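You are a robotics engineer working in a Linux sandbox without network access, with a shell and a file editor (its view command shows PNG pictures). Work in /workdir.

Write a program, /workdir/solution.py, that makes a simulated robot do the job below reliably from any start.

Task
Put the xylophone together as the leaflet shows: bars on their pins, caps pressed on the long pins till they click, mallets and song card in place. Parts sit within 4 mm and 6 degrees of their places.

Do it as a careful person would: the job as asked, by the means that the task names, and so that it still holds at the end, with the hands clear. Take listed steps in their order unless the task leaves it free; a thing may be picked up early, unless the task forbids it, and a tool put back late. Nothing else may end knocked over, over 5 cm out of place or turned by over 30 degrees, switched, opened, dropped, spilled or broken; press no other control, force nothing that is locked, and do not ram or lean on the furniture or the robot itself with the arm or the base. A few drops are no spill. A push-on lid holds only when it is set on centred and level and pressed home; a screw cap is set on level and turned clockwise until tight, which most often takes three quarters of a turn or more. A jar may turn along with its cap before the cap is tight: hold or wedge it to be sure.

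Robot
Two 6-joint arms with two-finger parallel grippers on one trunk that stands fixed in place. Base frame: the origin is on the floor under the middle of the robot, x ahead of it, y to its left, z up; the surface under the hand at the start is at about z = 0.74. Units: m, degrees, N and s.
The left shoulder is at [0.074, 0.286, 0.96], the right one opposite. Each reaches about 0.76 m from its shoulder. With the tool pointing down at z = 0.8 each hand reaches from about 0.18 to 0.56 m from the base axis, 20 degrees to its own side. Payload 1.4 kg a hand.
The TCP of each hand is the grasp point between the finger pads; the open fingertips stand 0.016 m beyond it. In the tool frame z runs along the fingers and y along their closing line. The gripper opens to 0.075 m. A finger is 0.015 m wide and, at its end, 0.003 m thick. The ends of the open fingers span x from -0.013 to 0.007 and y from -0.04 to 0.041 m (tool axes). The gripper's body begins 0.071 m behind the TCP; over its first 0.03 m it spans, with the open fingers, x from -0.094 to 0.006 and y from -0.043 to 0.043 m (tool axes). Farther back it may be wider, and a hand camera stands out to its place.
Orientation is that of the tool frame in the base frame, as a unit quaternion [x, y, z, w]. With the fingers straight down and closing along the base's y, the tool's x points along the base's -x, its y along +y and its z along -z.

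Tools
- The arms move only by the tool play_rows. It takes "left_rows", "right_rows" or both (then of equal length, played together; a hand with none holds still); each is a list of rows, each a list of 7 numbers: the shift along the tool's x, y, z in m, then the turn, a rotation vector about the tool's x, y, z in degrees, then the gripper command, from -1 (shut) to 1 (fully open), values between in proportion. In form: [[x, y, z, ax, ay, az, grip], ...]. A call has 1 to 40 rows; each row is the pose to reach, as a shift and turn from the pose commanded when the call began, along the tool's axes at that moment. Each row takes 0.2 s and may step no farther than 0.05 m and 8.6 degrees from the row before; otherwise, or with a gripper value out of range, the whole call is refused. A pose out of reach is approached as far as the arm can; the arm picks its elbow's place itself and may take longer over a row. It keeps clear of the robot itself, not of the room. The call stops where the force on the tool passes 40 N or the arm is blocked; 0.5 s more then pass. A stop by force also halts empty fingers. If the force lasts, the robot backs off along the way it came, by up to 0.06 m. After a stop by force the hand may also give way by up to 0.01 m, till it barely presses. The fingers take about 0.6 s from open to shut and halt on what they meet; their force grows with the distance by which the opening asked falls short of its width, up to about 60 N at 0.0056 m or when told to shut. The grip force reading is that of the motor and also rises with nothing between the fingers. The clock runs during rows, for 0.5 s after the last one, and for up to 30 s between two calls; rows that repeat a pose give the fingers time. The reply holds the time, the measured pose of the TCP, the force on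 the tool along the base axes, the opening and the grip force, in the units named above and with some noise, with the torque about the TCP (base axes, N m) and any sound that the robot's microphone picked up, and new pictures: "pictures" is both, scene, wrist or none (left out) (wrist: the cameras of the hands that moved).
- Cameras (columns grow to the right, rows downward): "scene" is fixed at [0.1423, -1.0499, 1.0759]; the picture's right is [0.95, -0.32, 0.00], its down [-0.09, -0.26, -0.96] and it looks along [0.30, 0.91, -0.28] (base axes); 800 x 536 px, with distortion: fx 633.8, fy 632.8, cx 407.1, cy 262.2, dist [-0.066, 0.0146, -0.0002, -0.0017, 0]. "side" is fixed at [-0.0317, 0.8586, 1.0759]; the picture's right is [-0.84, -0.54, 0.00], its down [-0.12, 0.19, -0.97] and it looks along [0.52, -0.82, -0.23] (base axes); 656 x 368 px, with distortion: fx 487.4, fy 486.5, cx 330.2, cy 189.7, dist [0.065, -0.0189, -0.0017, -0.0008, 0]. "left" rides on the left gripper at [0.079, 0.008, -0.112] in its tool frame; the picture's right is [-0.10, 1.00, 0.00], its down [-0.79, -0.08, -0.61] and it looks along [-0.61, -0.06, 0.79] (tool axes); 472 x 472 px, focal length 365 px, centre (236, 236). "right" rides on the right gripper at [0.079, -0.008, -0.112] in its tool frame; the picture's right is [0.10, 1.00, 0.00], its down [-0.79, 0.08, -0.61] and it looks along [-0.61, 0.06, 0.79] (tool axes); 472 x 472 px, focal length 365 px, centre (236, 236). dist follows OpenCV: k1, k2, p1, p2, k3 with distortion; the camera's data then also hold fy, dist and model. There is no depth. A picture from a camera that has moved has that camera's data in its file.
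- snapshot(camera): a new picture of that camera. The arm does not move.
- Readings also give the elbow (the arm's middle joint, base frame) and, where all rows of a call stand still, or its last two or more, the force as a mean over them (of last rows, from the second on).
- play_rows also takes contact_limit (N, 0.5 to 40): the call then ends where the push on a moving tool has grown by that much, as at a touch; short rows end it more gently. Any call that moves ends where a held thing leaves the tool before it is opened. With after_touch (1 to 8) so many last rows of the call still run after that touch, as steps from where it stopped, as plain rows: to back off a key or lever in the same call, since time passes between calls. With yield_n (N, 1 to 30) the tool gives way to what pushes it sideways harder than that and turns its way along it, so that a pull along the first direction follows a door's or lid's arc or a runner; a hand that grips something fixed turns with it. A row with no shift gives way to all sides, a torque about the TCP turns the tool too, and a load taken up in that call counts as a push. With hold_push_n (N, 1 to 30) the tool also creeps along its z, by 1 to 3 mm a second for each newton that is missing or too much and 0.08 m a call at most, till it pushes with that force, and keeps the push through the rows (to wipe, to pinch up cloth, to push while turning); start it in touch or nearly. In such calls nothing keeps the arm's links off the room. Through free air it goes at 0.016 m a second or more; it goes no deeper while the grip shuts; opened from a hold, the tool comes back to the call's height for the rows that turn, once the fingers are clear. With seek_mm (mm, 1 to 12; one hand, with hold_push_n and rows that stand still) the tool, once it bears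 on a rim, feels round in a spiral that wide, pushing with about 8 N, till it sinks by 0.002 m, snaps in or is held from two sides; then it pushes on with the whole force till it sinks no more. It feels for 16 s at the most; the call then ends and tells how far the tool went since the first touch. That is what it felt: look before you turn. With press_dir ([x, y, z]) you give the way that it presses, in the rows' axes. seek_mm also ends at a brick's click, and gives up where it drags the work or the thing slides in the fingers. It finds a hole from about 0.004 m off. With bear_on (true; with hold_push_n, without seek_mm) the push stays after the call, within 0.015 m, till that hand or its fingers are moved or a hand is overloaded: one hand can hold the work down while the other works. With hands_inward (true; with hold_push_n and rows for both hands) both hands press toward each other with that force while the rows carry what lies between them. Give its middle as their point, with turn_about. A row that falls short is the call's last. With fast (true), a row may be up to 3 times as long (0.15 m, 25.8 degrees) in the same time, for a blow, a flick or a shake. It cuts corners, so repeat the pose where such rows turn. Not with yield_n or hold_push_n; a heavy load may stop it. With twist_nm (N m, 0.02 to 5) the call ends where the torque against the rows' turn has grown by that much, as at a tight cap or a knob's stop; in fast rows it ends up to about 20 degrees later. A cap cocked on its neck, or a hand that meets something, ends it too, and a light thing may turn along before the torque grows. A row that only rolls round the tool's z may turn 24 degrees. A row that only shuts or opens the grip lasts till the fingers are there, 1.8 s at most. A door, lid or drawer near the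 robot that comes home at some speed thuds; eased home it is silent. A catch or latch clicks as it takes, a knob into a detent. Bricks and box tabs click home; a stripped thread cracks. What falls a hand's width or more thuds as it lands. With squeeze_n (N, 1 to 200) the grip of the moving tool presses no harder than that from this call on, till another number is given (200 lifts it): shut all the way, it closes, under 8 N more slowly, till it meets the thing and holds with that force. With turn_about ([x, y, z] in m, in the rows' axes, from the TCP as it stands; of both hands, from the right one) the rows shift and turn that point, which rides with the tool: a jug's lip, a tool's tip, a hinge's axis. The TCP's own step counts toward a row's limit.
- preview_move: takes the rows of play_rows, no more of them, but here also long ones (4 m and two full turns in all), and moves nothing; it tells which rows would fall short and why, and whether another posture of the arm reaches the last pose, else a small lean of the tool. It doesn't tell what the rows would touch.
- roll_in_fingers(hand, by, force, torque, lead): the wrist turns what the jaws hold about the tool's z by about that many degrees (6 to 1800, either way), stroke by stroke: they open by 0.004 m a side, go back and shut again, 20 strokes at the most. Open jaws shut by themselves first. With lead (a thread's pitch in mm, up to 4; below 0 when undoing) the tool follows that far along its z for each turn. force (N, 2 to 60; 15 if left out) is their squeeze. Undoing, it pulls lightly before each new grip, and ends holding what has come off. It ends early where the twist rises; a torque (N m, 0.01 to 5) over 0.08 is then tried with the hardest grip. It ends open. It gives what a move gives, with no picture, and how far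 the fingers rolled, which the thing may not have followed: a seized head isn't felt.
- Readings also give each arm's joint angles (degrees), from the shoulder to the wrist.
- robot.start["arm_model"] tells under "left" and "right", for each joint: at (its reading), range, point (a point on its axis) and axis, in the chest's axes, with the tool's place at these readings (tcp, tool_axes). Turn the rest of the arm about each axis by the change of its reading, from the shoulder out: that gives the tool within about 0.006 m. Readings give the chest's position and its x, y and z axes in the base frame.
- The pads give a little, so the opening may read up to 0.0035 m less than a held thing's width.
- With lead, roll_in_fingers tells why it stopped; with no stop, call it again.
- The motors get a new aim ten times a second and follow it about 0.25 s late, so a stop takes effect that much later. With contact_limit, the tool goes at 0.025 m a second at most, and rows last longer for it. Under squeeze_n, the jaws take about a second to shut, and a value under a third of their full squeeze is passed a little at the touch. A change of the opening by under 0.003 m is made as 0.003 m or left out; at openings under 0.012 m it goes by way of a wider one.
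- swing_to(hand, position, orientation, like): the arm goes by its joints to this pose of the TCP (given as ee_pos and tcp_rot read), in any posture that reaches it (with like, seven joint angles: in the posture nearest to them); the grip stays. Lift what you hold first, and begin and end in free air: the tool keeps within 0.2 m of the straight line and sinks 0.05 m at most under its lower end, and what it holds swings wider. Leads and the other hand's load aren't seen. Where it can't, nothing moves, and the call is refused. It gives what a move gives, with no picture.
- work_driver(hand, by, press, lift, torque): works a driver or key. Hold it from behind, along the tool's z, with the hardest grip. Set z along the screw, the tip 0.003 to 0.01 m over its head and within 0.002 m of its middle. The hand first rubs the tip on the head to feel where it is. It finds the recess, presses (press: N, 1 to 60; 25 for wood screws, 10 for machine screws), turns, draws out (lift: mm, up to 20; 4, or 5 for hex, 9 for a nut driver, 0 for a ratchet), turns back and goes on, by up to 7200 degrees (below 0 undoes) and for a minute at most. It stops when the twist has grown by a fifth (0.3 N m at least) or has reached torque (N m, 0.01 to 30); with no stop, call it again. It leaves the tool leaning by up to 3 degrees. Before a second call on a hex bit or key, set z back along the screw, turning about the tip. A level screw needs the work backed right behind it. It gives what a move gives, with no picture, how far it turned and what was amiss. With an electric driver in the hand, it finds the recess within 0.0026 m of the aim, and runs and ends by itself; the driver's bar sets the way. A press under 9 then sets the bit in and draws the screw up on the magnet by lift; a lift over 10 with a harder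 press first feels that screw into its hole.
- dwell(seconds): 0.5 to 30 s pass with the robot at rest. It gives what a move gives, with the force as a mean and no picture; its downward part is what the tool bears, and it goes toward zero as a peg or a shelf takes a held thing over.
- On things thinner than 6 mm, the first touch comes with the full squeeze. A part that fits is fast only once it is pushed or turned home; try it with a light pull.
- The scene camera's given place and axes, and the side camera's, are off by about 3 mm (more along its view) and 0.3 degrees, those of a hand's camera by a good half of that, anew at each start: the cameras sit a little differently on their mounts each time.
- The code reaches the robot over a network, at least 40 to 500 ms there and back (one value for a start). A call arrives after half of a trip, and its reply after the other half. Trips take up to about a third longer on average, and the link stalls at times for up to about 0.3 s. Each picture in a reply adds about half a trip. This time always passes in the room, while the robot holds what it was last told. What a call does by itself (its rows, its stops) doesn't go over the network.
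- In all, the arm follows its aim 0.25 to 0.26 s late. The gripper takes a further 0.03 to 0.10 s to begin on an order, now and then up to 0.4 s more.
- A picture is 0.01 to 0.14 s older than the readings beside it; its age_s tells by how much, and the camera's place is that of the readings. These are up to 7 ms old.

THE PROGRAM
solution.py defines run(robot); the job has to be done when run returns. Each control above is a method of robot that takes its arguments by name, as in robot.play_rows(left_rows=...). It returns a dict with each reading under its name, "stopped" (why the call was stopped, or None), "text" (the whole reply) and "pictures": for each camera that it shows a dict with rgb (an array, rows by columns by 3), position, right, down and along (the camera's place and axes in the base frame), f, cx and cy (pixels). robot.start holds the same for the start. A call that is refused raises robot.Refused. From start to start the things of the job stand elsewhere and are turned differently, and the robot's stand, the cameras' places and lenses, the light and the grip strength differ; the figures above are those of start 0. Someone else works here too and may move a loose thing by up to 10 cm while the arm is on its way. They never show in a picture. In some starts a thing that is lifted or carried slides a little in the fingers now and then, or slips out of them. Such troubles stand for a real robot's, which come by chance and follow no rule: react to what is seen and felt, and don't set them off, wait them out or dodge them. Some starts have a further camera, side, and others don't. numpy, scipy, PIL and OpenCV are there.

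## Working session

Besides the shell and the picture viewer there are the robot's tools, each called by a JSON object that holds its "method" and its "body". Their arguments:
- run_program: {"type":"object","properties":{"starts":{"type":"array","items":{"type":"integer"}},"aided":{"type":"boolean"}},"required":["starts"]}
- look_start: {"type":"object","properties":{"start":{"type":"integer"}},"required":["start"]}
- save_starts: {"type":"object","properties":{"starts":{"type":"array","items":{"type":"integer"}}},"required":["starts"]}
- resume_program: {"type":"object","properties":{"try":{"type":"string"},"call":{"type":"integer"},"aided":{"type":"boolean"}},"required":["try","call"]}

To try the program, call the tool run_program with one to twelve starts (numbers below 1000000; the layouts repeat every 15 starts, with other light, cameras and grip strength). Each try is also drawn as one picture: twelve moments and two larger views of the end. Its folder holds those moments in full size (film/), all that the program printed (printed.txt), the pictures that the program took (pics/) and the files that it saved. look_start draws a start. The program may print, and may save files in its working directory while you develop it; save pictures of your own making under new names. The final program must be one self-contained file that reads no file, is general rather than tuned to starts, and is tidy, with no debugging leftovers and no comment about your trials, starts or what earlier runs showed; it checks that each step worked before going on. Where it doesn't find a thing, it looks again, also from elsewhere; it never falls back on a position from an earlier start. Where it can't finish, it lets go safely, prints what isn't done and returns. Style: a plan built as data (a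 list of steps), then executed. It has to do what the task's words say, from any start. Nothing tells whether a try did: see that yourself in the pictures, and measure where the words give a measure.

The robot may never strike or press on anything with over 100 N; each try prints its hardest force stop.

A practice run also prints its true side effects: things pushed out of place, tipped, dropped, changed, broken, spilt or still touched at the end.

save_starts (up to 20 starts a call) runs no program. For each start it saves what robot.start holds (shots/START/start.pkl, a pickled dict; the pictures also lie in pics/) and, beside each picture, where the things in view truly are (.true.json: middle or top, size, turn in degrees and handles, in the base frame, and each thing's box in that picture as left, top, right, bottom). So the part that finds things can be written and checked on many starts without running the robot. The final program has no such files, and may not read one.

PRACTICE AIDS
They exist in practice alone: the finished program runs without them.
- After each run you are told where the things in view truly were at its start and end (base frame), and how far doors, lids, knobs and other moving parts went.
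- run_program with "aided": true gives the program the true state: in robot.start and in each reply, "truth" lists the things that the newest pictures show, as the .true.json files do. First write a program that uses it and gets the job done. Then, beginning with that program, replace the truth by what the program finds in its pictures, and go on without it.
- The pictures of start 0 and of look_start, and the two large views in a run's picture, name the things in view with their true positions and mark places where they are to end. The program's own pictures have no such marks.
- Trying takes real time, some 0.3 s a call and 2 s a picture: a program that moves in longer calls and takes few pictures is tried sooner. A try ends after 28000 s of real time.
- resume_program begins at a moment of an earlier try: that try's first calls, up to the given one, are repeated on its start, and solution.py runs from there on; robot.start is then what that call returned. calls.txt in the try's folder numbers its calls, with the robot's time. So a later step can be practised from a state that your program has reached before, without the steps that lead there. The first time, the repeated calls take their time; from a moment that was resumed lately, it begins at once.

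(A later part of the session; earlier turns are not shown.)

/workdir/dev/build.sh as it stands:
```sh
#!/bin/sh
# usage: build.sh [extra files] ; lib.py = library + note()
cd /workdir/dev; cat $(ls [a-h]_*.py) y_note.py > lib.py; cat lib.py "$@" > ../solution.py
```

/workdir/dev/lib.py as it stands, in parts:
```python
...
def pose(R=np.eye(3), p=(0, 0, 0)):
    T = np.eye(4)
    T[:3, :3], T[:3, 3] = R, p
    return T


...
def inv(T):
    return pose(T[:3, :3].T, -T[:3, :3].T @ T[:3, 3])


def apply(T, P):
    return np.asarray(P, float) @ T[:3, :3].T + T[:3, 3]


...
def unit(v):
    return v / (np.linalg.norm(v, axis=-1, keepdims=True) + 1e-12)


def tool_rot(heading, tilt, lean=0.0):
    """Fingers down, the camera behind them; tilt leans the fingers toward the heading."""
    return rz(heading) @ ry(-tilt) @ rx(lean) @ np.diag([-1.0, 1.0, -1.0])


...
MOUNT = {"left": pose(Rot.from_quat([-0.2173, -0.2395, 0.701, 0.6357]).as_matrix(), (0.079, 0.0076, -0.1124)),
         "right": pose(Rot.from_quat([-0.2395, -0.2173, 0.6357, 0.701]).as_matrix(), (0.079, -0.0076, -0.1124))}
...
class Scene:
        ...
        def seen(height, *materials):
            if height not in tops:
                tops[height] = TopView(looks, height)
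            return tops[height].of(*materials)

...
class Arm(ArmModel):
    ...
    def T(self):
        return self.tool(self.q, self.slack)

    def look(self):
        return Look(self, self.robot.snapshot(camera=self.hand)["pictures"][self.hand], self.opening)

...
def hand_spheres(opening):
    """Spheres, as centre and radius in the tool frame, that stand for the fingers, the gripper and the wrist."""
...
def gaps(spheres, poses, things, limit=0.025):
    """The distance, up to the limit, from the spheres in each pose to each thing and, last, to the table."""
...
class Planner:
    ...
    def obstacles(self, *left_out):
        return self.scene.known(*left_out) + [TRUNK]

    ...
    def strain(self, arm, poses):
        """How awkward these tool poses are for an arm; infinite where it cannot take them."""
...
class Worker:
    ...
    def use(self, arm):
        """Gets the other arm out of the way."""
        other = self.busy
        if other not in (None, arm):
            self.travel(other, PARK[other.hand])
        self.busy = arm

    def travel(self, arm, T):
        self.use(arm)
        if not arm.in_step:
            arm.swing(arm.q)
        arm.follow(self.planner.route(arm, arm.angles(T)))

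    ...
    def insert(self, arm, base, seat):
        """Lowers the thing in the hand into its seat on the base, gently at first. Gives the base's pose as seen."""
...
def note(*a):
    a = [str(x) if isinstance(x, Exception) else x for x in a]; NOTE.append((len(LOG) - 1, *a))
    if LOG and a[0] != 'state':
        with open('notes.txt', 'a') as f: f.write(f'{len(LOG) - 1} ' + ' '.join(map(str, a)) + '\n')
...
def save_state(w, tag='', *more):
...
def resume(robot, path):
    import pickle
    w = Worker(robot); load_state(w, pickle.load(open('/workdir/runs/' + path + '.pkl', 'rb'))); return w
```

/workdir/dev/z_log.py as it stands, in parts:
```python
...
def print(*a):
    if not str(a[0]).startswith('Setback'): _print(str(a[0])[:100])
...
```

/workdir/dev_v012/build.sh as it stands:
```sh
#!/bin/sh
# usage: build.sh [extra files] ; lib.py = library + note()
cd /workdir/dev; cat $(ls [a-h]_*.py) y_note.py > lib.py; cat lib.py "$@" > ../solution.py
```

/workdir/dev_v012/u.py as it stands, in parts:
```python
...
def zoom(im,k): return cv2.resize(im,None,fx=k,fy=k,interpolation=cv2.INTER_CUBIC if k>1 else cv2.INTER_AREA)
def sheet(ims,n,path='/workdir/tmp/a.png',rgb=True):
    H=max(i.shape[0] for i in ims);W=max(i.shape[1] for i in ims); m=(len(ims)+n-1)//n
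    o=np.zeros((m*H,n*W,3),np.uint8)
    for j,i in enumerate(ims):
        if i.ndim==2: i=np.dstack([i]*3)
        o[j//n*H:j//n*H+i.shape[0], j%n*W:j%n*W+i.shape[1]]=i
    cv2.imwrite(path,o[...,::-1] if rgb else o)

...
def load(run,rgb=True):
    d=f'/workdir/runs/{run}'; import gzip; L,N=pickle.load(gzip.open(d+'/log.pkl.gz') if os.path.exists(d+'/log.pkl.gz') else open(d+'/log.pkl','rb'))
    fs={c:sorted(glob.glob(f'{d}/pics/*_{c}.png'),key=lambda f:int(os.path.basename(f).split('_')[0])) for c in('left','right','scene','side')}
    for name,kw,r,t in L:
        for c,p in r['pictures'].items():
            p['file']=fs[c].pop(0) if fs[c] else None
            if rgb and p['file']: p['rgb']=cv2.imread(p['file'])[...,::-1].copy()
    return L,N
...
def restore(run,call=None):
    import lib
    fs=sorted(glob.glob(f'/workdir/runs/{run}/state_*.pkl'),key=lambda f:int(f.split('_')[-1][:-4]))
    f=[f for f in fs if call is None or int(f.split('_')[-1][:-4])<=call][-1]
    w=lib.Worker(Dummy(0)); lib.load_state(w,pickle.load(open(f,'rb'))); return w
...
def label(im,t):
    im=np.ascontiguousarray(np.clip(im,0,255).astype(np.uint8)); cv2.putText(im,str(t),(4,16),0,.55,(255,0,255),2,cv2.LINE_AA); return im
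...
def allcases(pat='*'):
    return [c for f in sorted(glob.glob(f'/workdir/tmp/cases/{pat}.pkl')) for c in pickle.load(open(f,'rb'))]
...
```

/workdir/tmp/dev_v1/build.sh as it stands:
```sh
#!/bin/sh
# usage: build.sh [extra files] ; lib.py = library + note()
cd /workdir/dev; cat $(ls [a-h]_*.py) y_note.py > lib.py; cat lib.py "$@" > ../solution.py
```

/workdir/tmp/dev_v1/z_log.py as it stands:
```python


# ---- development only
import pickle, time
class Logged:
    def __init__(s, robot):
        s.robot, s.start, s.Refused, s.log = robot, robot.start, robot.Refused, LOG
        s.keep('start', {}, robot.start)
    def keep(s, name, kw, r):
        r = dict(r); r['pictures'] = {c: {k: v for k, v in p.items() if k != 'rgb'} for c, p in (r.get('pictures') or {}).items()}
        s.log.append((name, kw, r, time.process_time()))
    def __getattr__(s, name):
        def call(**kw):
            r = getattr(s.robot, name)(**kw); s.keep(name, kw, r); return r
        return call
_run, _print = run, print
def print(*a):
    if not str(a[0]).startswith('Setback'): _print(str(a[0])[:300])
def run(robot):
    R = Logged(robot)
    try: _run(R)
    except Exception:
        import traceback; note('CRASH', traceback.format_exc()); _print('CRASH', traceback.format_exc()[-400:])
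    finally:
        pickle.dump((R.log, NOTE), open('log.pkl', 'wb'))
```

```bash
cd /workdir; cat dev/exp7.py | head -30; ls runs/008_start11/pics | head -30 | tr '\n' ' '; cat > tmp/w3.py <<'E'
import sys; sys.path.insert(0,'/workdir/dev')
from u import *; import lib; from lib import *
# pictures in which the lower right of the leaflet is nearest
out=[]
for run in sorted(glob.glob('/workdir/runs/014_*')):
    run=os.path.basename(run); w=restore(run); T=w.scene.leaflet.T
    if T is None: continue
    P=apply(T,(0.02,-0.14,0.045))
    for c in allcases(run):
        X=apply(inv(c['camera']),P); uv=X[:2]/X[2]*365+236
        if X[2]>0 and (abs(uv-236)<170).all() and uv[1]<350 and (abs(uv[0]-236)>90 or uv[1]<150): out.append((X[2],run,c['call'],c['pic']['file'],uv))
out.sort(key=lambda o:o[0]); seen=[]; ims=[]
for o in out:
    if o[1] not in seen and len(ims)<4: seen.append(o[1]); print(o); ims.append(cv2.imread(o[3])[...,::-1])
sheet([zoom(i,.7) for i in ims],4)
E
python tmp/w3.py
```

```text
def run(robot):
    w = resume(robot, '008_start11/state_85'); sc, pl = w.scene, w.planner; save_state(w)
    F = sc.frame.T
    for a in w.arms[::-1]:
        a.grip = 1.0; s = SIDE[a.hand]; n = 0
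        for (u, v, z, hd, t) in [(u, v, z, hd, t) for hd in (-90 * s, -45 * s, 0) for (z, t) in ((.09, 42), (.085, 12)) for u in (-.07, .02, .1) for v in ((-.07 * s,) if t > 30 else (.05 * s,))]:
            T = pose(tool_rot(hd, t), apply(F, (u + .08 * (hd == 0), v, z)))
            if pl.strain(a, T) < 3 and gaps(hand_spheres(.075), T[None], pl.obstacles()).min() > .012:
                try: w.travel(a, T); a.look(); note('view', a.hand, u, v, z, hd, t)
                except Setback as e: note('fail', e)
        for thing in ([sc.rack, sc.mallets[1]] if s < 0 else [sc.stand]):
            for T in w.views_of(a, thing.T[:3, 3], (.2, .24), 3):
                w.travel(a, T); a.look(); note('view', thing.name)
        if s < 0:
            c = apply(sc.leaflet.T, (0.02, -.14, .055))
            for hd, t, ln, d in ((10, 35, 0, .24), (25, 30, 0, .22), (10, 45, 0, .26), (0, 20, 0, .22)):
                R = tool_rot(hd, t, ln); T = pose(R, c - R @ apply(MOUNT[a.hand], d * unit(np.array([0, -.3, 1]))))
                note('leaf', pl.strain(a, T), gaps(hand_spheres(.075), T[None], pl.obstacles()).min())
                if pl.strain(a, T) < 4 and gaps(hand_spheres(.075), T[None], pl.obstacles()).min() > .012:
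                    w.travel(a, T); a.look(); note('view', 'leaflet')
    w.use(None)
000_left.json 000_left.png 000_right.json 000_right.png 000_scene.json 000_scene.png 000_side.json 000_side.png 005_left.json 005_left.png 007_left.json 007_left.png 010_left.json 010_left.png 012_left.json 012_left.png 015_left.json 015_left.png 017_left.json 017_left.png 019_left.json 019_left.png 022_left.json 022_left.png 024_left.json 024_left.png 027_left.json 027_left.png 029_left.json 029_left.png (np.float64(0.24416763165433378), '014_start63', 276, '/workdir/runs/014_start63/pics/315_right.png', array([401.4243, 246.4159]))
(np.float64(0.24451932077362015), '014_start64', 367, '/workdir/runs/014_start64/pics/410_right.png', array([111.8767, 214.2443]))
(np.float64(0.25176223396960984), '014_start60', 655, '/workdir/runs/014_start60/pics/713_right.png', array([361.929 , 346.9777]))
(np.float64(0.2681941752660796), '014_start62', 325, '/workdir/runs/014_start62/pics/367_right.png', array([345.4647, 347.9398]))
```

```bash
cd /workdir; ls runs/009_start11/pics/*right.png | tail -5; python - <<'E'
import sys; sys.path.insert(0,'/workdir/dev')
from u import *
fs=sorted(glob.glob('/workdir/runs/009_start11/pics/*right.png'))
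L,N=load('009_start11'); ks=[n[0] for n in N if n[1]=='view' and n[2]=='leaflet']; print(ks)
ims=[[p['rgb'] for p in L[k][2]['pictures'].values()][0] for k in ks]
for i,im in enumerate(ims): cv2.imwrite(f'/workdir/tmp/leaf{i}.png',im[...,::-1])
sheet([zoom(i,.7) for i in ims],4)
E
```

```text
runs/009_start11/pics/139_right.png
runs/009_start11/pics/141_right.png
runs/009_start11/pics/144_right.png
runs/009_start11/pics/148_right.png
runs/009_start11/pics/150_right.png
[]Traceback (most recent call last):
  File "<stdin>", line 7, in <module>
  File "/workdir/dev/u.py", line 12, in sheet
    H=max(i.shape[0] for i in ims);W=max(i.shape[1] for i in ims); m=(len(ims)+n-1)//n
ValueError: max() iterable argument is empty
```

View /workdir/tmp/a.png

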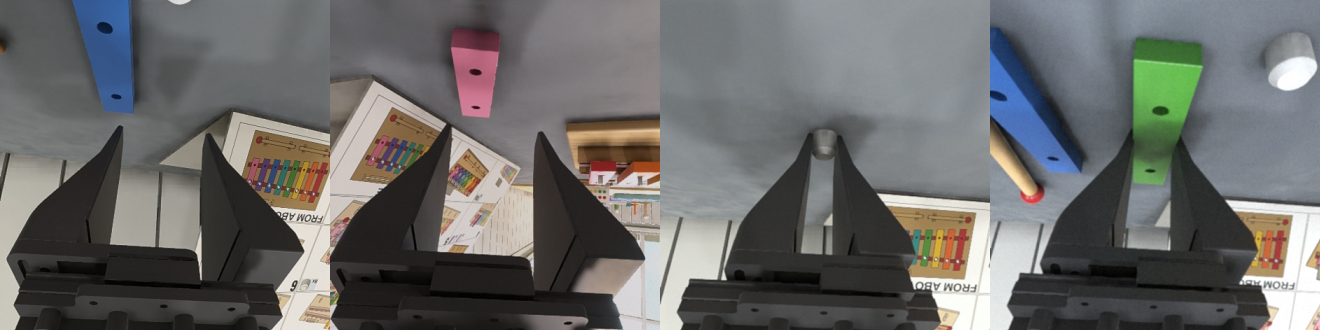

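```bash
cd /workdir; python - <<'E'
import sys; sys.path.insert(0,'/workdir/dev')
from u import *
fs=sorted(glob.glob('/workdir/runs/009_start11/pics/*right.png'))[-8:]
sheet([label(zoom(cv2.imread(f)[...,::-1].copy(),.6),f[-13:-10]) for f in fs],4)
E
```

```text
(no output)
```

View /workdir/tmp/a.png

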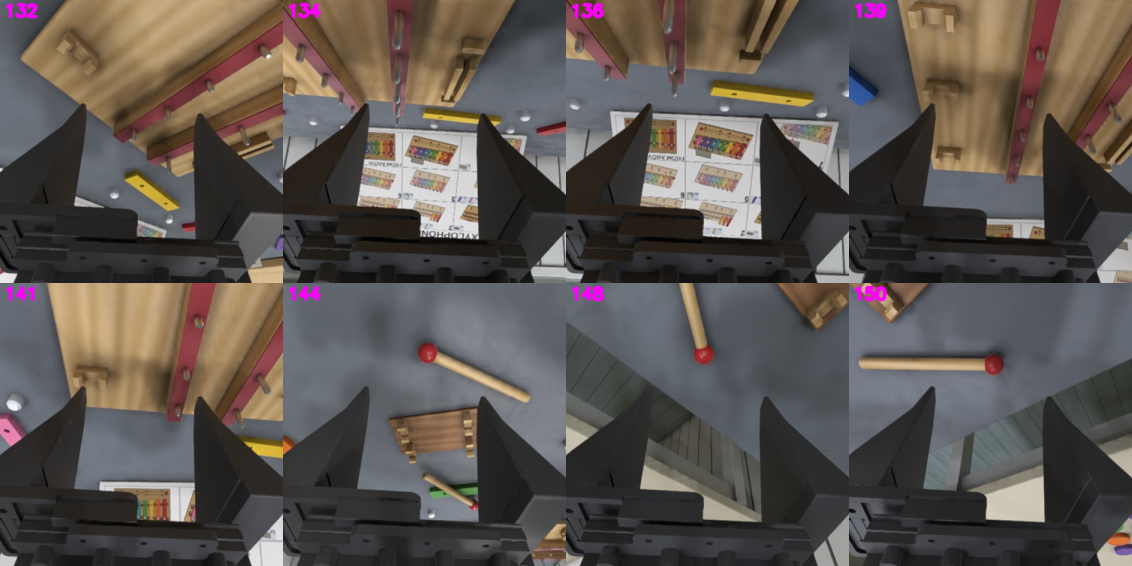

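```bash
cd /workdir; ls runs/015_start79/state_* | sort -t_ -k3 -n | head -3; cat dev/exp9.py; cat > dev/exp10.py <<'E'

def run(robot):
    w = resume(robot, '015_start79/state_STATE'); sc, pl = w.scene, w.planner; save_state(w)
    a = w.arms[1]; a.grip = 1.0
    c = apply(sc.leaflet.T, (0.025, -.14, .045)); out = []
    for d in (.12, .14, .16, .18, .2, .22):
      for v in (-.45, -.35, -.25):
        for hd in (-10, 5, 20, 35, 50):
          for t in (0, 10, 20, 30, 40):
            R = tool_rot(hd, t); T = pose(R, c - R @ apply(MOUNT[a.hand], d * unit(np.array([0, v, 1]))))
            if pl.strain(a, T) < 5 and gaps(hand_spheres(.075), T[None], pl.obstacles()).min() > .004: out.append((d - .001 * t + .0005 * abs(hd - 15), d, v, hd, t, T))
    out.sort(key=lambda o: o[0])
    for o in out[:12:2]:
        try: w.travel(a, o[-1]); a.look(); note('view', 'leaflet', *o[1:5])
        except Setback as e: note('fail', e)
    w.use(None)
E
S=$(ls runs/015_start79/state_* | sed 's/.*state_//; s/.pkl//' | sort -n | head -1); sed -i "s/STATE/$S/" dev/exp10.py; echo $S; cd dev; ./build.sh exp10.py z_log.py
```

```text
runs/015_start79/state_85.pkl
runs/015_start79/state_122.pkl
runs/015_start79/state_147.pkl
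def run(robot):
    w = resume(robot, '012_start54/state_278')
    carry_out(w, robot, 'teal', Worker.install, ('bar', 4))
85
```

{"method": "resume_program", "body": {"try": "runs/015_start79", "call": 85}}

```text
start 79: the program ran to its end; ended at 156 s after 2 calls; force stops 0; side effects: none; picture: runs/016_start79/film.png
truly, at the start (base frame, m): xylophone frame middle [0.526, 0.247, 0.769], turned 180.0 degrees; xylophone bar middle [0.534, 0.519, 0.745], turned -95.0 degrees; xylophone bar middle [0.526, 0.024, 0.745], turned 45.0 degrees; xylophone bar middle [0.524, 0.414, 0.745], turned 94.0 degrees; xylophone bar middle [0.251, -0.15, 0.745], turned -64.0 degrees; xylophone bar middle [0.64, 0.459, 0.745], turned 91.0 degrees; xylophone bar middle [0.579, -0.151, 0.745], turned 94.0 degrees; xylophone bar middle [0.428, 0.643, 0.745], turned -173.0 degrees; xylophone bar middle [0.648, 0.013, 0.745], turned -24.0 degrees; xylophone mallet middle [0.443, -0.002, 0.748], turned 102.0 degrees; xylophone mallet middle [0.58, -0.196, 0.754], turned -31.0 degrees; song card middle [0.568, 0.678, 0.781], turned -4.0 degrees; pin cap middle [0.296, 0.512, 0.747], turned 81.0 degrees; pin cap middle [0.225, 0.39, 0.747], turned -36.0 degrees; pin cap middle [0.286, 0.37, 0.747], turned 49.0 degrees; pin cap middle [0.535, 0.578, 0.747], turned -159.0 degrees
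truly, at the end (base frame, m): xylophone frame middle [0.526, 0.247, 0.769], turned 180.0 degrees; xylophone bar middle [0.534, 0.519, 0.745], turned -95.0 degrees; xylophone bar middle [0.526, 0.024, 0.745], turned 45.0 degrees; xylophone bar middle [0.524, 0.414, 0.745], turned 94.0 degrees; xylophone bar middle [0.251, -0.15, 0.745], turned -64.0 degrees; xylophone bar middle [0.64, 0.459, 0.745], turned 91.0 degrees; xylophone bar middle [0.579, -0.151, 0.745], turned 94.0 degrees; xylophone bar middle [0.428, 0.643, 0.745], turned -173.0 degrees; xylophone bar middle [0.648, 0.013, 0.745], turned -24.0 degrees; xylophone mallet middle [0.443, -0.002, 0.748], turned 102.0 degrees; xylophone mallet middle [0.58, -0.196, 0.754], turned -31.0 degrees; song card middle [0.568, 0.678, 0.781], turned -4.0 degrees; pin cap middle [0.296, 0.512, 0.747], turned 81.0 degrees; pin cap middle [0.225, 0.39, 0.747], turned -36.0 degrees; pin cap middle [0.286, 0.37, 0.747], turned 49.0 degrees; pin cap middle [0.535, 0.578, 0.747], turned -159.0 degrees
```

```bash
cd /workdir; cat runs/016_start79/notes.txt; python - <<'E'
import sys; sys.path.insert(0,'/workdir/dev')
from u import *
fs=sorted(glob.glob('/workdir/runs/016_start79/pics/*right.png')); print(fs)
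E
grep -n "def strain" -A12 dev/f_plan.py | tail -3; python - <<'E'
import sys; sys.path.insert(0,'/workdir/dev')
from u import *; import lib; from lib import *
w=restore('015_start79',85); sc,pl=w.scene,w.planner; a=w.arms[1]; print(sc.leaflet.T)
c = apply(sc.leaflet.T, (0.025, -.14, .045))
for d in (.14,.18,.22,.26):
    o=[]
    for v in (-.45,-.35,-.25):
        for hd in (-10, 5, 20, 35, 50):
          for t in (0, 10, 20, 30, 40,50):
            R = tool_rot(hd, t); T = pose(R, c - R @ apply(MOUNT[a.hand], d * unit(np.array([0, v, 1]))))
            if pl.strain(a,T)<6: o.append((round(gaps(hand_spheres(.075), T[None], pl.obstacles()).min(),3),v,hd,t))
    print(d,sorted(o)[-4:])
E
```

```text
0 saved  149
['/workdir/runs/016_start79/pics/106_right.png']
165-
166-    def reach(self, arm, thing, T):
167-        """The strain of each grasp on a thing at T, or at a stack of poses, for each of its like turns."""
[[ 1.    -0.     0.     0.717]
 [ 0.     1.     0.     0.201]
 [ 0.     0.     1.     0.74 ]
 [ 0.     0.     0.     1.   ]]
0.14 []
0.18 []
0.22 []
0.26 [(np.float64(0.025), -0.25, 5, 50), (np.float64(0.025), -0.25, 20, 50), (np.float64(0.025), -0.25, 35, 50), (np.float64(0.025), -0.25, 50, 50)]
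```

```bash
cd /workdir; cat > tmp/w3.py <<'E'
import sys; sys.path.insert(0,'/workdir/dev')
from u import *; import lib; from lib import *
for run in ('015_start73','015_start74','015_start76','015_start71','015_start80'):
    st=sorted(int(f.split('_')[-1][:-4]) for f in glob.glob(f'/workdir/runs/{run}/state_*'))
    w=restore(run,st[0]); sc,pl=w.scene,w.planner; a=w.arms[1]
    c = apply(sc.leaflet.T, (0.025, -.14, .045)); o=[]
    for d in (.14,.16,.18,.2,.22):
        for v in (-.45,-.3,-.15,0):
            for hd in (-10, 5, 20, 35):
              for t in (10, 20, 30, 40,50):
                R = tool_rot(hd, t); T = pose(R, c - R @ apply(MOUNT[a.hand], d * unit(np.array([0, v, 1]))))
                if pl.strain(a,T)<9 and gaps(hand_spheres(.075), T[None], pl.obstacles()).min()>.004: o.append((d,v,hd,t))
    print(run,st[0],c.round(3),sorted(o)[:6])
E
python tmp/w3.py
```

```text
015_start73 83 [ 0.731 -0.177  0.785] [(0.18, -0.45, -10, 50), (0.18, -0.45, 5, 50), (0.18, -0.45, 20, 50), (0.18, -0.15, -10, 50), (0.18, -0.15, 5, 50), (0.2, -0.45, -10, 50)]
015_start74 85 [ 0.749 -0.048  0.785] [(0.2, -0.15, 20, 50), (0.22, -0.3, 5, 50), (0.22, -0.3, 20, 50), (0.22, -0.3, 35, 50), (0.22, -0.15, 5, 50), (0.22, -0.15, 20, 50)]
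015_start76 83 [ 0.727 -0.131  0.785] [(0.18, -0.45, -10, 50), (0.18, -0.45, 5, 50), (0.18, -0.45, 20, 50), (0.18, -0.15, -10, 50), (0.18, -0.15, 5, 50), (0.2, -0.45, -10, 50)]
015_start71 85 [0.753 0.013 0.785] [(0.22, -0.15, 20, 50), (0.22, -0.15, 35, 50), (0.22, 0, 5, 50), (0.22, 0, 20, 50)]
015_start80 85 [0.726 0.015 0.785] [(0.2, -0.15, 20, 50), (0.22, -0.3, 20, 50), (0.22, -0.3, 35, 50), (0.22, -0.15, 5, 50), (0.22, -0.15, 20, 50), (0.22, -0.15, 35, 50)]
```

```bash
cd /workdir; cat > dev/exp10.py <<'E'

def run(robot):
    w = resume(robot, '015_start73/state_83'); sc, pl = w.scene, w.planner; save_state(w)
    a = w.arms[1]; a.grip = 1.0
    c = apply(sc.leaflet.T, (0.025, -.14, .045))
    for d, v, hd, t in ((.2, -.45, 5, 50), (.18, -.45, -10, 50), (.18, -.45, 5, 50), (.18, -.45, 20, 50), (.18, -.3, 20, 50), (.19, -.3, 5, 50), (.17, -.45, 10, 54)):
        R = tool_rot(hd, t); T = pose(R, c - R @ apply(MOUNT[a.hand], d * unit(np.array([0, v, 1]))))
        if pl.strain(a, T) < 9 and gaps(hand_spheres(.075), T[None], pl.obstacles()).min() > .004:
            try: w.travel(a, T); a.look(); note('view', 'leaflet', d, v, hd)
            except Setback as e: note('fail', e)
    w.use(None)
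E
cd dev; ./build.sh exp10.py z_log.py
```

```text
(no output)
```

{"method": "resume_program", "body": {"try": "runs/015_start73", "call": 83}}

```text
start 73: the program ran to its end; ended at 194 s after 11 calls; force stops 0; side effects: none; picture: runs/017_start73/film.png
truly, at the start (base frame, m): xylophone frame middle [0.543, -0.004, 0.769], turned -87.0 degrees; xylophone bar middle [0.561, 0.33, 0.745], turned -87.0 degrees; xylophone bar middle [0.35, -0.347, 0.745], turned -106.0 degrees; xylophone bar middle [0.566, 0.223, 0.745], turned -84.0 degrees; xylophone bar middle [0.534, -0.273, 0.745], turned 101.0 degrees; xylophone bar middle [0.493, 0.403, 0.745], turned -93.0 degrees; xylophone bar middle [0.57, -0.324, 0.745], turned -92.0 degrees; xylophone bar middle [0.533, 0.28, 0.745], turned -89.0 degrees; xylophone bar middle [0.349, -0.488, 0.745], turned -147.0 degrees; xylophone mallet middle [0.38, -0.305, 0.754], turned -131.0 degrees; xylophone mallet middle [0.603, -0.28, 0.756], turned -25.0 degrees; song card middle [0.438, 0.465, 0.781], turned -3.0 degrees; pin cap middle [0.544, 0.448, 0.747], turned 160.0 degrees; pin cap middle [0.595, 0.422, 0.747], turned 99.0 degrees; pin cap middle [0.316, 0.09, 0.747], turned 89.0 degrees; pin cap middle [0.311, 0.17, 0.747], turned -97.0 degrees
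truly, at the end (base frame, m): xylophone frame middle [0.543, -0.004, 0.769], turned -87.0 degrees; xylophone bar middle [0.561, 0.33, 0.745], turned -87.0 degrees; xylophone bar middle [0.35, -0.347, 0.745], turned -106.0 degrees; xylophone bar middle [0.566, 0.223, 0.745], turned -84.0 degrees; xylophone bar middle [0.534, -0.273, 0.745], turned 101.0 degrees; xylophone bar middle [0.493, 0.403, 0.745], turned -93.0 degrees; xylophone bar middle [0.57, -0.324, 0.745], turned -92.0 degrees; xylophone bar middle [0.533, 0.28, 0.745], turned -89.0 degrees; xylophone bar middle [0.349, -0.488, 0.745], turned -147.0 degrees; xylophone mallet middle [0.38, -0.305, 0.754], turned -131.0 degrees; xylophone mallet middle [0.603, -0.28, 0.756], turned -25.0 degrees; song card middle [0.438, 0.465, 0.781], turned -3.0 degrees; pin cap middle [0.544, 0.448, 0.747], turned 160.0 degrees; pin cap middle [0.595, 0.422, 0.747], turned 99.0 degrees; pin cap middle [0.316, 0.09, 0.747], turned 89.0 degrees; pin cap middle [0.311, 0.17, 0.747], turned -97.0 degrees
```

```bash
cd /workdir; cat runs/017_start73/notes.txt; python - <<'E'
import sys; sys.path.insert(0,'/workdir/dev')
from u import *
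fs=sorted(glob.glob('/workdir/runs/017_start73/pics/*right.png'))[1:]; print([f[-13:-10] for f in fs])
sheet([label(cv2.imread(f)[:300,:,::-1].copy(),f[-13:-10]) for f in fs],3)
E
```

```text
0 saved  172
2 view leaflet 0.2 -0.45 5
4 view leaflet 0.18 -0.45 -10
6 view leaflet 0.18 -0.45 5
8 view leaflet 0.18 -0.45 20
10 view leaflet 0.19 -0.3 5
['109', '111', '114', '116', '118']
```

View /workdir/tmp/a.png

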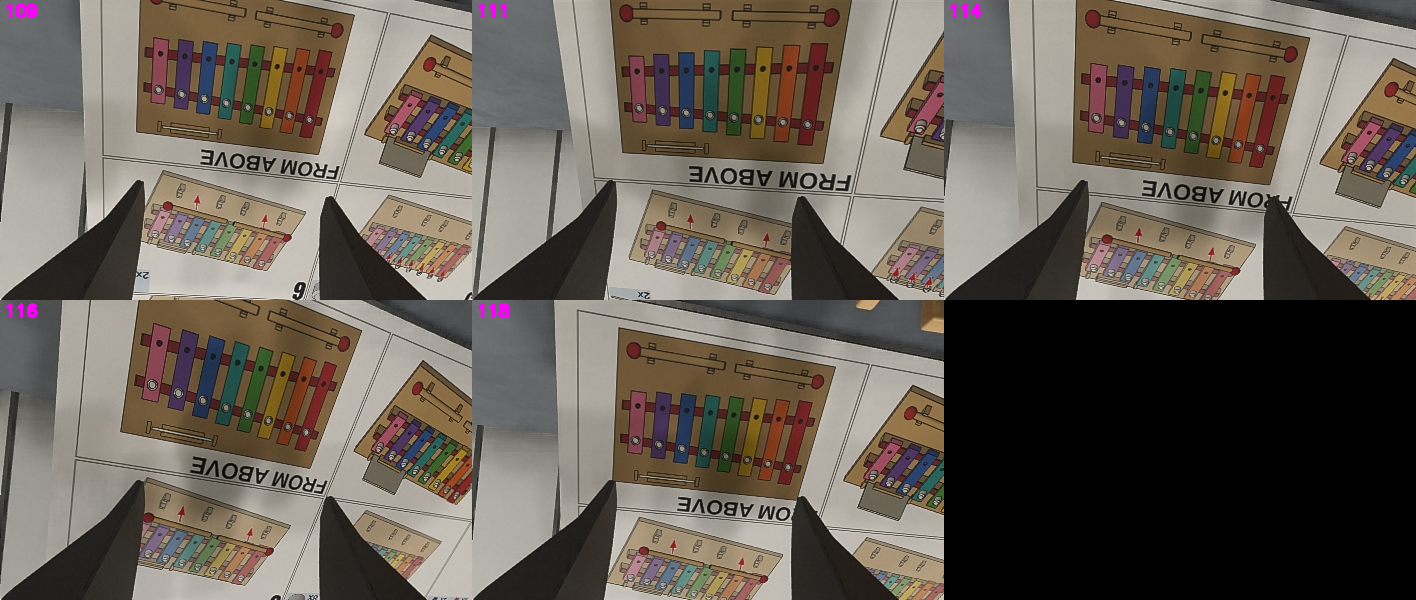

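```bash
cd /workdir; ls; ls dev tmp | head -150; cat dev/b_things.py
```

```text
dev
dev_v012
pics
runs
shots
solution.py
start0
tmp
dev:
a_base.py
b_things.py
build.sh
c_vision.py
d_scene.py
e_arm.py
exp1.py
exp10.py
exp2.py
exp3.py
exp4.py
exp5.py
exp6.py
exp7.py
exp8.py
exp9.py
expc.py
f_plan.py
fit0.py
g_skills.py
h_run.py
kin.py
lib.py
u.py
y_note.py
z_log.py

tmp:
H.npy
M_left.npy
M_right.npy
a.png
b.png
ba.py
ba2.py
ba3.py
c0.pkl
c1.pkl
c10.pkl
c11.pkl
c12.pkl
c13.pkl
c14.pkl
c2.pkl
c3.pkl
c4.pkl
c5.pkl
c6.pkl
c7.pkl
c8.pkl
c9.pkl
cal1.pkl
cal2.pkl
cal3.pkl
cases
cov.py
cp.py
d1.py
d2.py
d3.py
d4.py
d5.py
d6.py
d7.py
d8.py
dev_v1
e1.py
e2.py
e3.py
e4.py
e5.py
e6.py
ed.py
em.py
f_plan_v1.py
fake.py
g_skills_v1.py
geo.pkl
geo.py
h1.py
h2.py
h3.py
h4.py
h5.py
h6.py
h7.py
h8.py
h9.py
kin0.py
m0.png
m1.png
m2.png
m3.png
mc.py
mc.sh
mc_out.txt
mclib
mk.py
o1.txt
o2.txt
p.sh
pl.sh
q.py
q2.py
re_008_start11.pkl
re_008_start26.pkl
rg.py
rg1.pkl
rg_a.py
rg_b.py
rg_c.py
s55.py
sb.sh
sc0.pkl
sc1.pkl
sc10.pkl
sc11.pkl
sc12.pkl
sc13.pkl
sc14.pkl
sc2.pkl
sc3.pkl
sc4.pkl
sc5.pkl
sc6.pkl
sc7.pkl
sc8.pkl
sc9.pkl
t.py
t1.py
t10.py
t11.py
t12.py
t13.py
t2.py
t3.py
t4.py
t5.py
t6.py
t7.py
t8.py
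t9.py
tc.py
top0.png
top1.png
top10.png
top11.png
top12.png
top13.png

# ----------------------------------------------------------------------------- the things and their shapes

COLOURS = ["red", "orange", "yellow", "green", "teal", "blue", "purple", "pink"]
BAR_WIDTH, BAR_HEIGHT, HOLE_RADIUS = 0.024, 0.011, 0.0034
CAP_RADIUS, CAP_CROWN, CAP_SHOULDER, CAP_HEIGHT = 0.0075, 0.0052, 0.0108, 0.014
BALL_RADIUS, HANDLE_RADIUS, HANDLE_END, MALLET_BALANCE = 0.0107, 0.006, -0.1433, -0.055
CARD_HALF = np.array([0.05, 0.002, 0.035])
BOARD_TOP, FELT_TOP, SHORT_PIN_TOP, LONG_PIN_TOP, CAP_SEAT = 0.0138, 0.0357, 0.049, 0.058, 0.049
BARS_V, CRADLES_U, CRADLES_V, CRADLE_FLOOR = 0.015, (-0.126, -0.03, 0.03, 0.126), -0.0937, 0.0238
SLOT, BALL_U = np.array([0.0805, 0.1053, BOARD_TOP]), 0.1525


def bar_length(i):
    return 0.150 - 0.007 * i


def pin_place(i, long):
    """Where pin i stands on the frame. The frame's x runs from the red bar to the pink one."""
    return np.array([-0.14 + 0.04 * i, BARS_V + (0.28 if long else -0.28) * bar_length(i),
                     LONG_PIN_TOP if long else SHORT_PIN_TOP])


class Box:
    def __init__(self, centre, half, yaw=0.0):
        self.T, self.half = pose(rz(yaw), centre), np.array(half, float)
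        self.corners = apply(self.T, self.half * [(x, y, z) for x in (-1, 1) for y in (-1, 1) for z in (-1, 1)])

    def distance(self, points):
        """Signed distance of points, which are given in the axes of the box's thing."""
        d = np.abs((points - self.T[:3, 3]) @ self.T[:3, :3]) - self.half
        return norm(np.maximum(d, 0)) + np.minimum(d.max(-1), 0)


def box_edges(box, spacing=0.003):
    """Points on a box's edges, each with the edge's run and the normals of the two faces that meet there."""
    rows, R = [], box.T[:3, :3].T
    for a in range(3):
        n = int(2 * box.half[a] / spacing + 0.5)
        for t in (np.arange(n) * 2 + 1) / max(n, 1) - 1:
            rows += [(box.T[:3, 3] + t * box.half[a] * R[a] + b * box.half[a - 1] + c * box.half[a - 2], R[a], b, c)
                     for b in (-R[a - 1], R[a - 1]) for c in (-R[a - 2], R[a - 2])]
    return rows


def round_edges(profile, centre=(0, 0, 0), count=24, sides=()):
    """The same for an upright turned shape. The profile runs over its faces, as radius and height.

    sides are further points of the profile, on upright faces, that show where these turn away from the eye.
    """
    profile, rows = np.array([(r, 0, z) for r, z in profile]), []
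    normals = np.cross((0, 1, 0), unit(np.diff(profile, axis=0)))
    for angle in np.arange(count) * 360 / count:
        R, before, after = rz(angle), rz(angle - 180 / count), rz(angle + 180 / count)
        rows += [(centre + R @ p, R[:, 1], R @ b, R @ c) for p, b, c in zip(profile[1:], normals, normals[1:])]
        rows += [(centre + R @ (r, 0, z), UP, before[:, 0], after[:, 0]) for r, z in sides]
    return rows


class Outline:
    """Called with an eye, it gives the points that show as edges, their run and their outward way.

    With creases these include the edges between two faces that the eye sees.
    """

    def __init__(self, material, rows, creases=False):
        self.material, self.rows, self.creases = material, np.array(rows).transpose(1, 0, 2), creases

    def __call__(self, eye):
        point, run, b, c = self.rows
        low, high = np.sort([(unit(eye - point) * normal).sum(1) for normal in (b, c)], 0)
        on = (low < 0) & (high > 0) | self.creases & (low > 0.12)
        return point[on], run[on], (b + c)[on]


class BallOutline:
    def __init__(self, material, radius):
        self.material, self.radius = material, radius

    def __call__(self, eye):
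        a = unit(np.cross(eye, (0.6, 0.8, 0.01)))
        b = np.cross(unit(eye), a)
        turn = np.linspace(0, 2 * np.pi, 24, endpoint=False)[:, None]
        out = np.cos(turn) * a + np.sin(turn) * b
        return self.radius * out, np.cross(unit(eye), out), out


class RodOutline:
    """Both sides and the far end of a rod along x."""

    def __init__(self, material, radius, start, end):
        self.material, self.radius, self.end = material, radius, end
        self.axis = np.outer(np.linspace(start, end + 0.004, 28), (1, 0, 0))

    def __call__(self, eye):
        x = np.array([1.0, 0, 0])
        side = unit(np.cross(eye, x))
        rim = np.cross(x, side) * np.sign(eye[0] - self.end) * self.radius + self.end * x
        n = len(self.axis)
        return (np.r_[self.axis + self.radius * side, self.axis - self.radius * side,
                      rim + np.outer((-0.001, 0, 0.001), side)],
                np.array([x] * 2 * n + [side] * 3), np.array([side] * n + [-side] * n + [-x] * 3))


def ring(radius, z, n=24):
    turn = np.linspace(0, 2 * np.pi, n, endpoint=False)
    return np.c_[radius * np.cos(turn), radius * np.sin(turn), np.full(n, z)]


class Thing:
    """Something on the table, at the pose T, which boxes bound. seat is its pose on the frame once it is there.

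    A camera finds it by its outlines, which go by colour, and from near by its details, which go by contrast.
    Where colour fails, its edges go by contrast alone. While it is lost, T is where it last was.
    """

    def __init__(self, name, kind, boxes, outlines=(), details=(), edges=(), index=0):
        self.name, self.kind, self.index, self.boxes = name, kind, index, boxes
        self.outlines, self.details, self.edges = list(outlines), list(details), list(edges)
        self.T, self.seat, self.lost = None, None, True

    @property
    def loose(self):
        return self.kind in ("bar", "cap", "mallet") and self.seat is None

    def lose(self):
        self.lost, self.seat = True, None


def make_bar(i):
    box = Box((0, 0, BAR_HEIGHT / 2), (bar_length(i) / 2, BAR_WIDTH / 2, BAR_HEIGHT / 2))
    holes = [row for x in (-0.28, 0.28) for row in round_edges(
        [(0.01, BAR_HEIGHT), (HOLE_RADIUS, BAR_HEIGHT), (HOLE_RADIUS, 0)], (x * bar_length(i), 0, 0), 20)]
    return Thing(COLOURS[i] + " bar", "bar", [box], [Outline(COLOURS[i], box_edges(box))],
                 [Outline(None, holes, True)], [Outline(None, box_edges(box))], i)


def make_cap(i):
    box = Box((0, 0, CAP_HEIGHT / 2), (CAP_RADIUS, CAP_RADIUS, CAP_HEIGHT / 2))
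    profile = [(0, 0), (CAP_RADIUS, 0), (CAP_RADIUS, CAP_SHOULDER), (CAP_CROWN, CAP_HEIGHT), (0, CAP_HEIGHT)]
    sides = [(CAP_RADIUS, z) for z in np.linspace(0.002, CAP_SHOULDER - 0.001, 4)]
    bright = round_edges([(0, CAP_SHOULDER - 0.001), (CAP_RADIUS, CAP_SHOULDER), (0, CAP_SHOULDER + 0.001)])
    return Thing(f"cap {i + 1}", "cap", [box], [Outline("white", bright)], (),
                 [Outline(None, round_edges(profile, count=36, sides=sides)), Outline(None, round_edges(profile[1:], count=24), True)], i)


def make_mallet(i):
    boxes = [Box((0, 0, 0), [BALL_RADIUS] * 3),
             Box((HANDLE_END / 2, 0, 0), (-HANDLE_END / 2, HANDLE_RADIUS, HANDLE_RADIUS))]
    outlines, edges = ([BallOutline("red", BALL_RADIUS), RodOutline(handle, HANDLE_RADIUS, -0.022, HANDLE_END)]
                       for handle in ("wood", None))
    return Thing(f"mallet {i + 1}", "mallet", boxes, outlines, (), edges, i)


def make_card():
    box = Box((0, 0, CARD_HALF[2]), CARD_HALF)
    ends = [row for row in box_edges(box, 0.0008) if abs(row[1][1]) > 0.5]
    return Thing("song card", "card", [box], [Outline("white", box_edges(box))], [Outline(None, ends, True)],
                 [Outline(None, box_edges(box))])


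def slot_boxes(x, y, z):
    return [Box((x, y + s * 0.0057, z + 0.0068), (0.035, 0.0032, 0.0068)) for s in (-1, 1)] + \
           [Box((x + s * 0.0554, y, z + 0.0046), (0.0028, 0.0087, 0.0046)) for s in (-1, 1)]


def make_frame():
    board = Box((0, 0, 0.0082), (0.175, 0.12, 0.0056))
    rails = [Box((0, BARS_V + s * 0.0353, 0.0247), (0.165, 0.007, 0.011), -s * 2.81) for s in (-1, 1)]
    felts = [Box(rail.T[:3, 3] + 0.0103 * UP, (0.165, 0.007, 0.0007), yaw_of(rail.T)) for rail in rails]
    blocks = slot_boxes(*SLOT) + [Box((u, CRADLES_V + s * 0.0105, 0.0234), (0.005, 0.0035, 0.0096))
                                  for u in CRADLES_U for s in (-1, 1)]
    floors = [Box((u, CRADLES_V, 0.0185), (0.005, 0.007, 0.0048)) for u in CRADLES_U]
    tips = [pin_place(i, long) for i in range(8) for long in (False, True)]
    pins = [Box(tip * (1, 1, 0.5), (0.002, 0.002, tip[2] / 2)) for tip in tips]
    pin_edges = [row for tip in tips for row in round_edges([(0.0024, -0.0024), (0.0012, 0), (0, 0)], tip, 12,
                                                            [(0.0024, z) for z in np.linspace(-0.0025, -0.01, 6)])]
    outlines = [Outline("warm", box_edges(board, 0.006)), Outline("felt", [r for f in felts for r in box_edges(f, 0.004)])]
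    details = [Outline(None, pin_edges), Outline(None, [row for box in blocks for row in box_edges(box, 0.004)], True)]
    return Thing("frame", "frame", [board, *rails, *blocks, *floors, *pins], outlines, details)


def make_stand():
    base = Box((0, 0, 0.003), (0.0675, 0.025, 0.003))
    return Thing("card stand", "fixture", [base] + slot_boxes(0, 0, 0.006), [Outline("warm", box_edges(base))])


def make_rack():
    base = Box((0, 0, 0.003), (0.0575, 0.0425, 0.003))
    posts = [Box((x, 0, 0.013), (0.01, 0.04, 0.013)) for x in (-0.046, 0.046)]
    return Thing("mallet rack", "fixture", [base] + posts, [Outline("warm", box_edges(base))])


def make_leaflet():
    """It leans back from its foot, along its x."""
    return Thing("leaflet", "fixture", [Box((0.09 + 0.025 * k, 0, 0.045 * k + 0.0225), (0.1, 0.23, 0.0225)) for k in range(6)])


def seat_of(thing, place=None):
    """Where a thing belongs, in the frame's axes. place is the number of a cap's pin or a mallet's cradles."""
    place = thing.index if place is None else place
    if thing.kind == "bar":
        return flat(pin_place(place, True)[0], BARS_V, 90, FELT_TOP)
    if thing.kind == "cap":
        return flat(*pin_place(place, True)[:2], 0, CAP_SEAT)
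    if thing.kind == "mallet":
        return flat(0, CRADLES_V, 180 * place, CRADLE_FLOOR + HANDLE_RADIUS) @ pose(p=(BALL_U, 0, 0))
    return pose(p=SLOT)
```

View /workdir/runs/017_start73/pics/118_right.png

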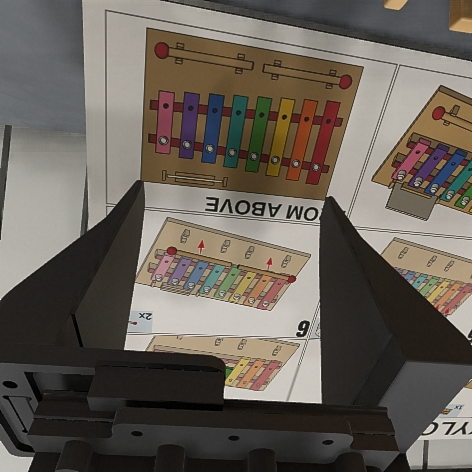

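```bash
cd /workdir; cat > tmp/lf.py <<'E'
import numpy as np, cv2
from PIL import Image
from scipy.optimize import least_squares
from scipy.ndimage import map_coordinates
init={118:[(364,67),(334,198),(141,181),(146,28)]}
def warp(img,H,S=4000):
    # board coordinates u right, v up
    w,h=int(0.38*S),int(0.27*S)
    uu,vv=np.meshgrid((np.arange(w)+.5)/S-0.19,0.135-(np.arange(h)+.5)/S)
    p=np.stack([uu,vv,np.ones_like(uu)],-1)@H.T
    p=p[...,:2]/p[...,2:]
    return cv2.remap(img,p[...,0].astype('f4'),p[...,1].astype('f4'),cv2.INTER_CUBIC)
img=np.array(Image.open('runs/017_start73/pics/118_right.png').convert('RGB'))
src=np.float32([(-.175,-.12),(-.175,.12),(.175,.12),(.175,-.12)])
H=cv2.getPerspectiveTransform(src,np.float32(init[118]))
w=warp(img,H)
Image.fromarray(w).save('tmp/a.png')
np.save('tmp/H118.npy',H)
E
python tmp/lf.py
```

```text
(no output)
```

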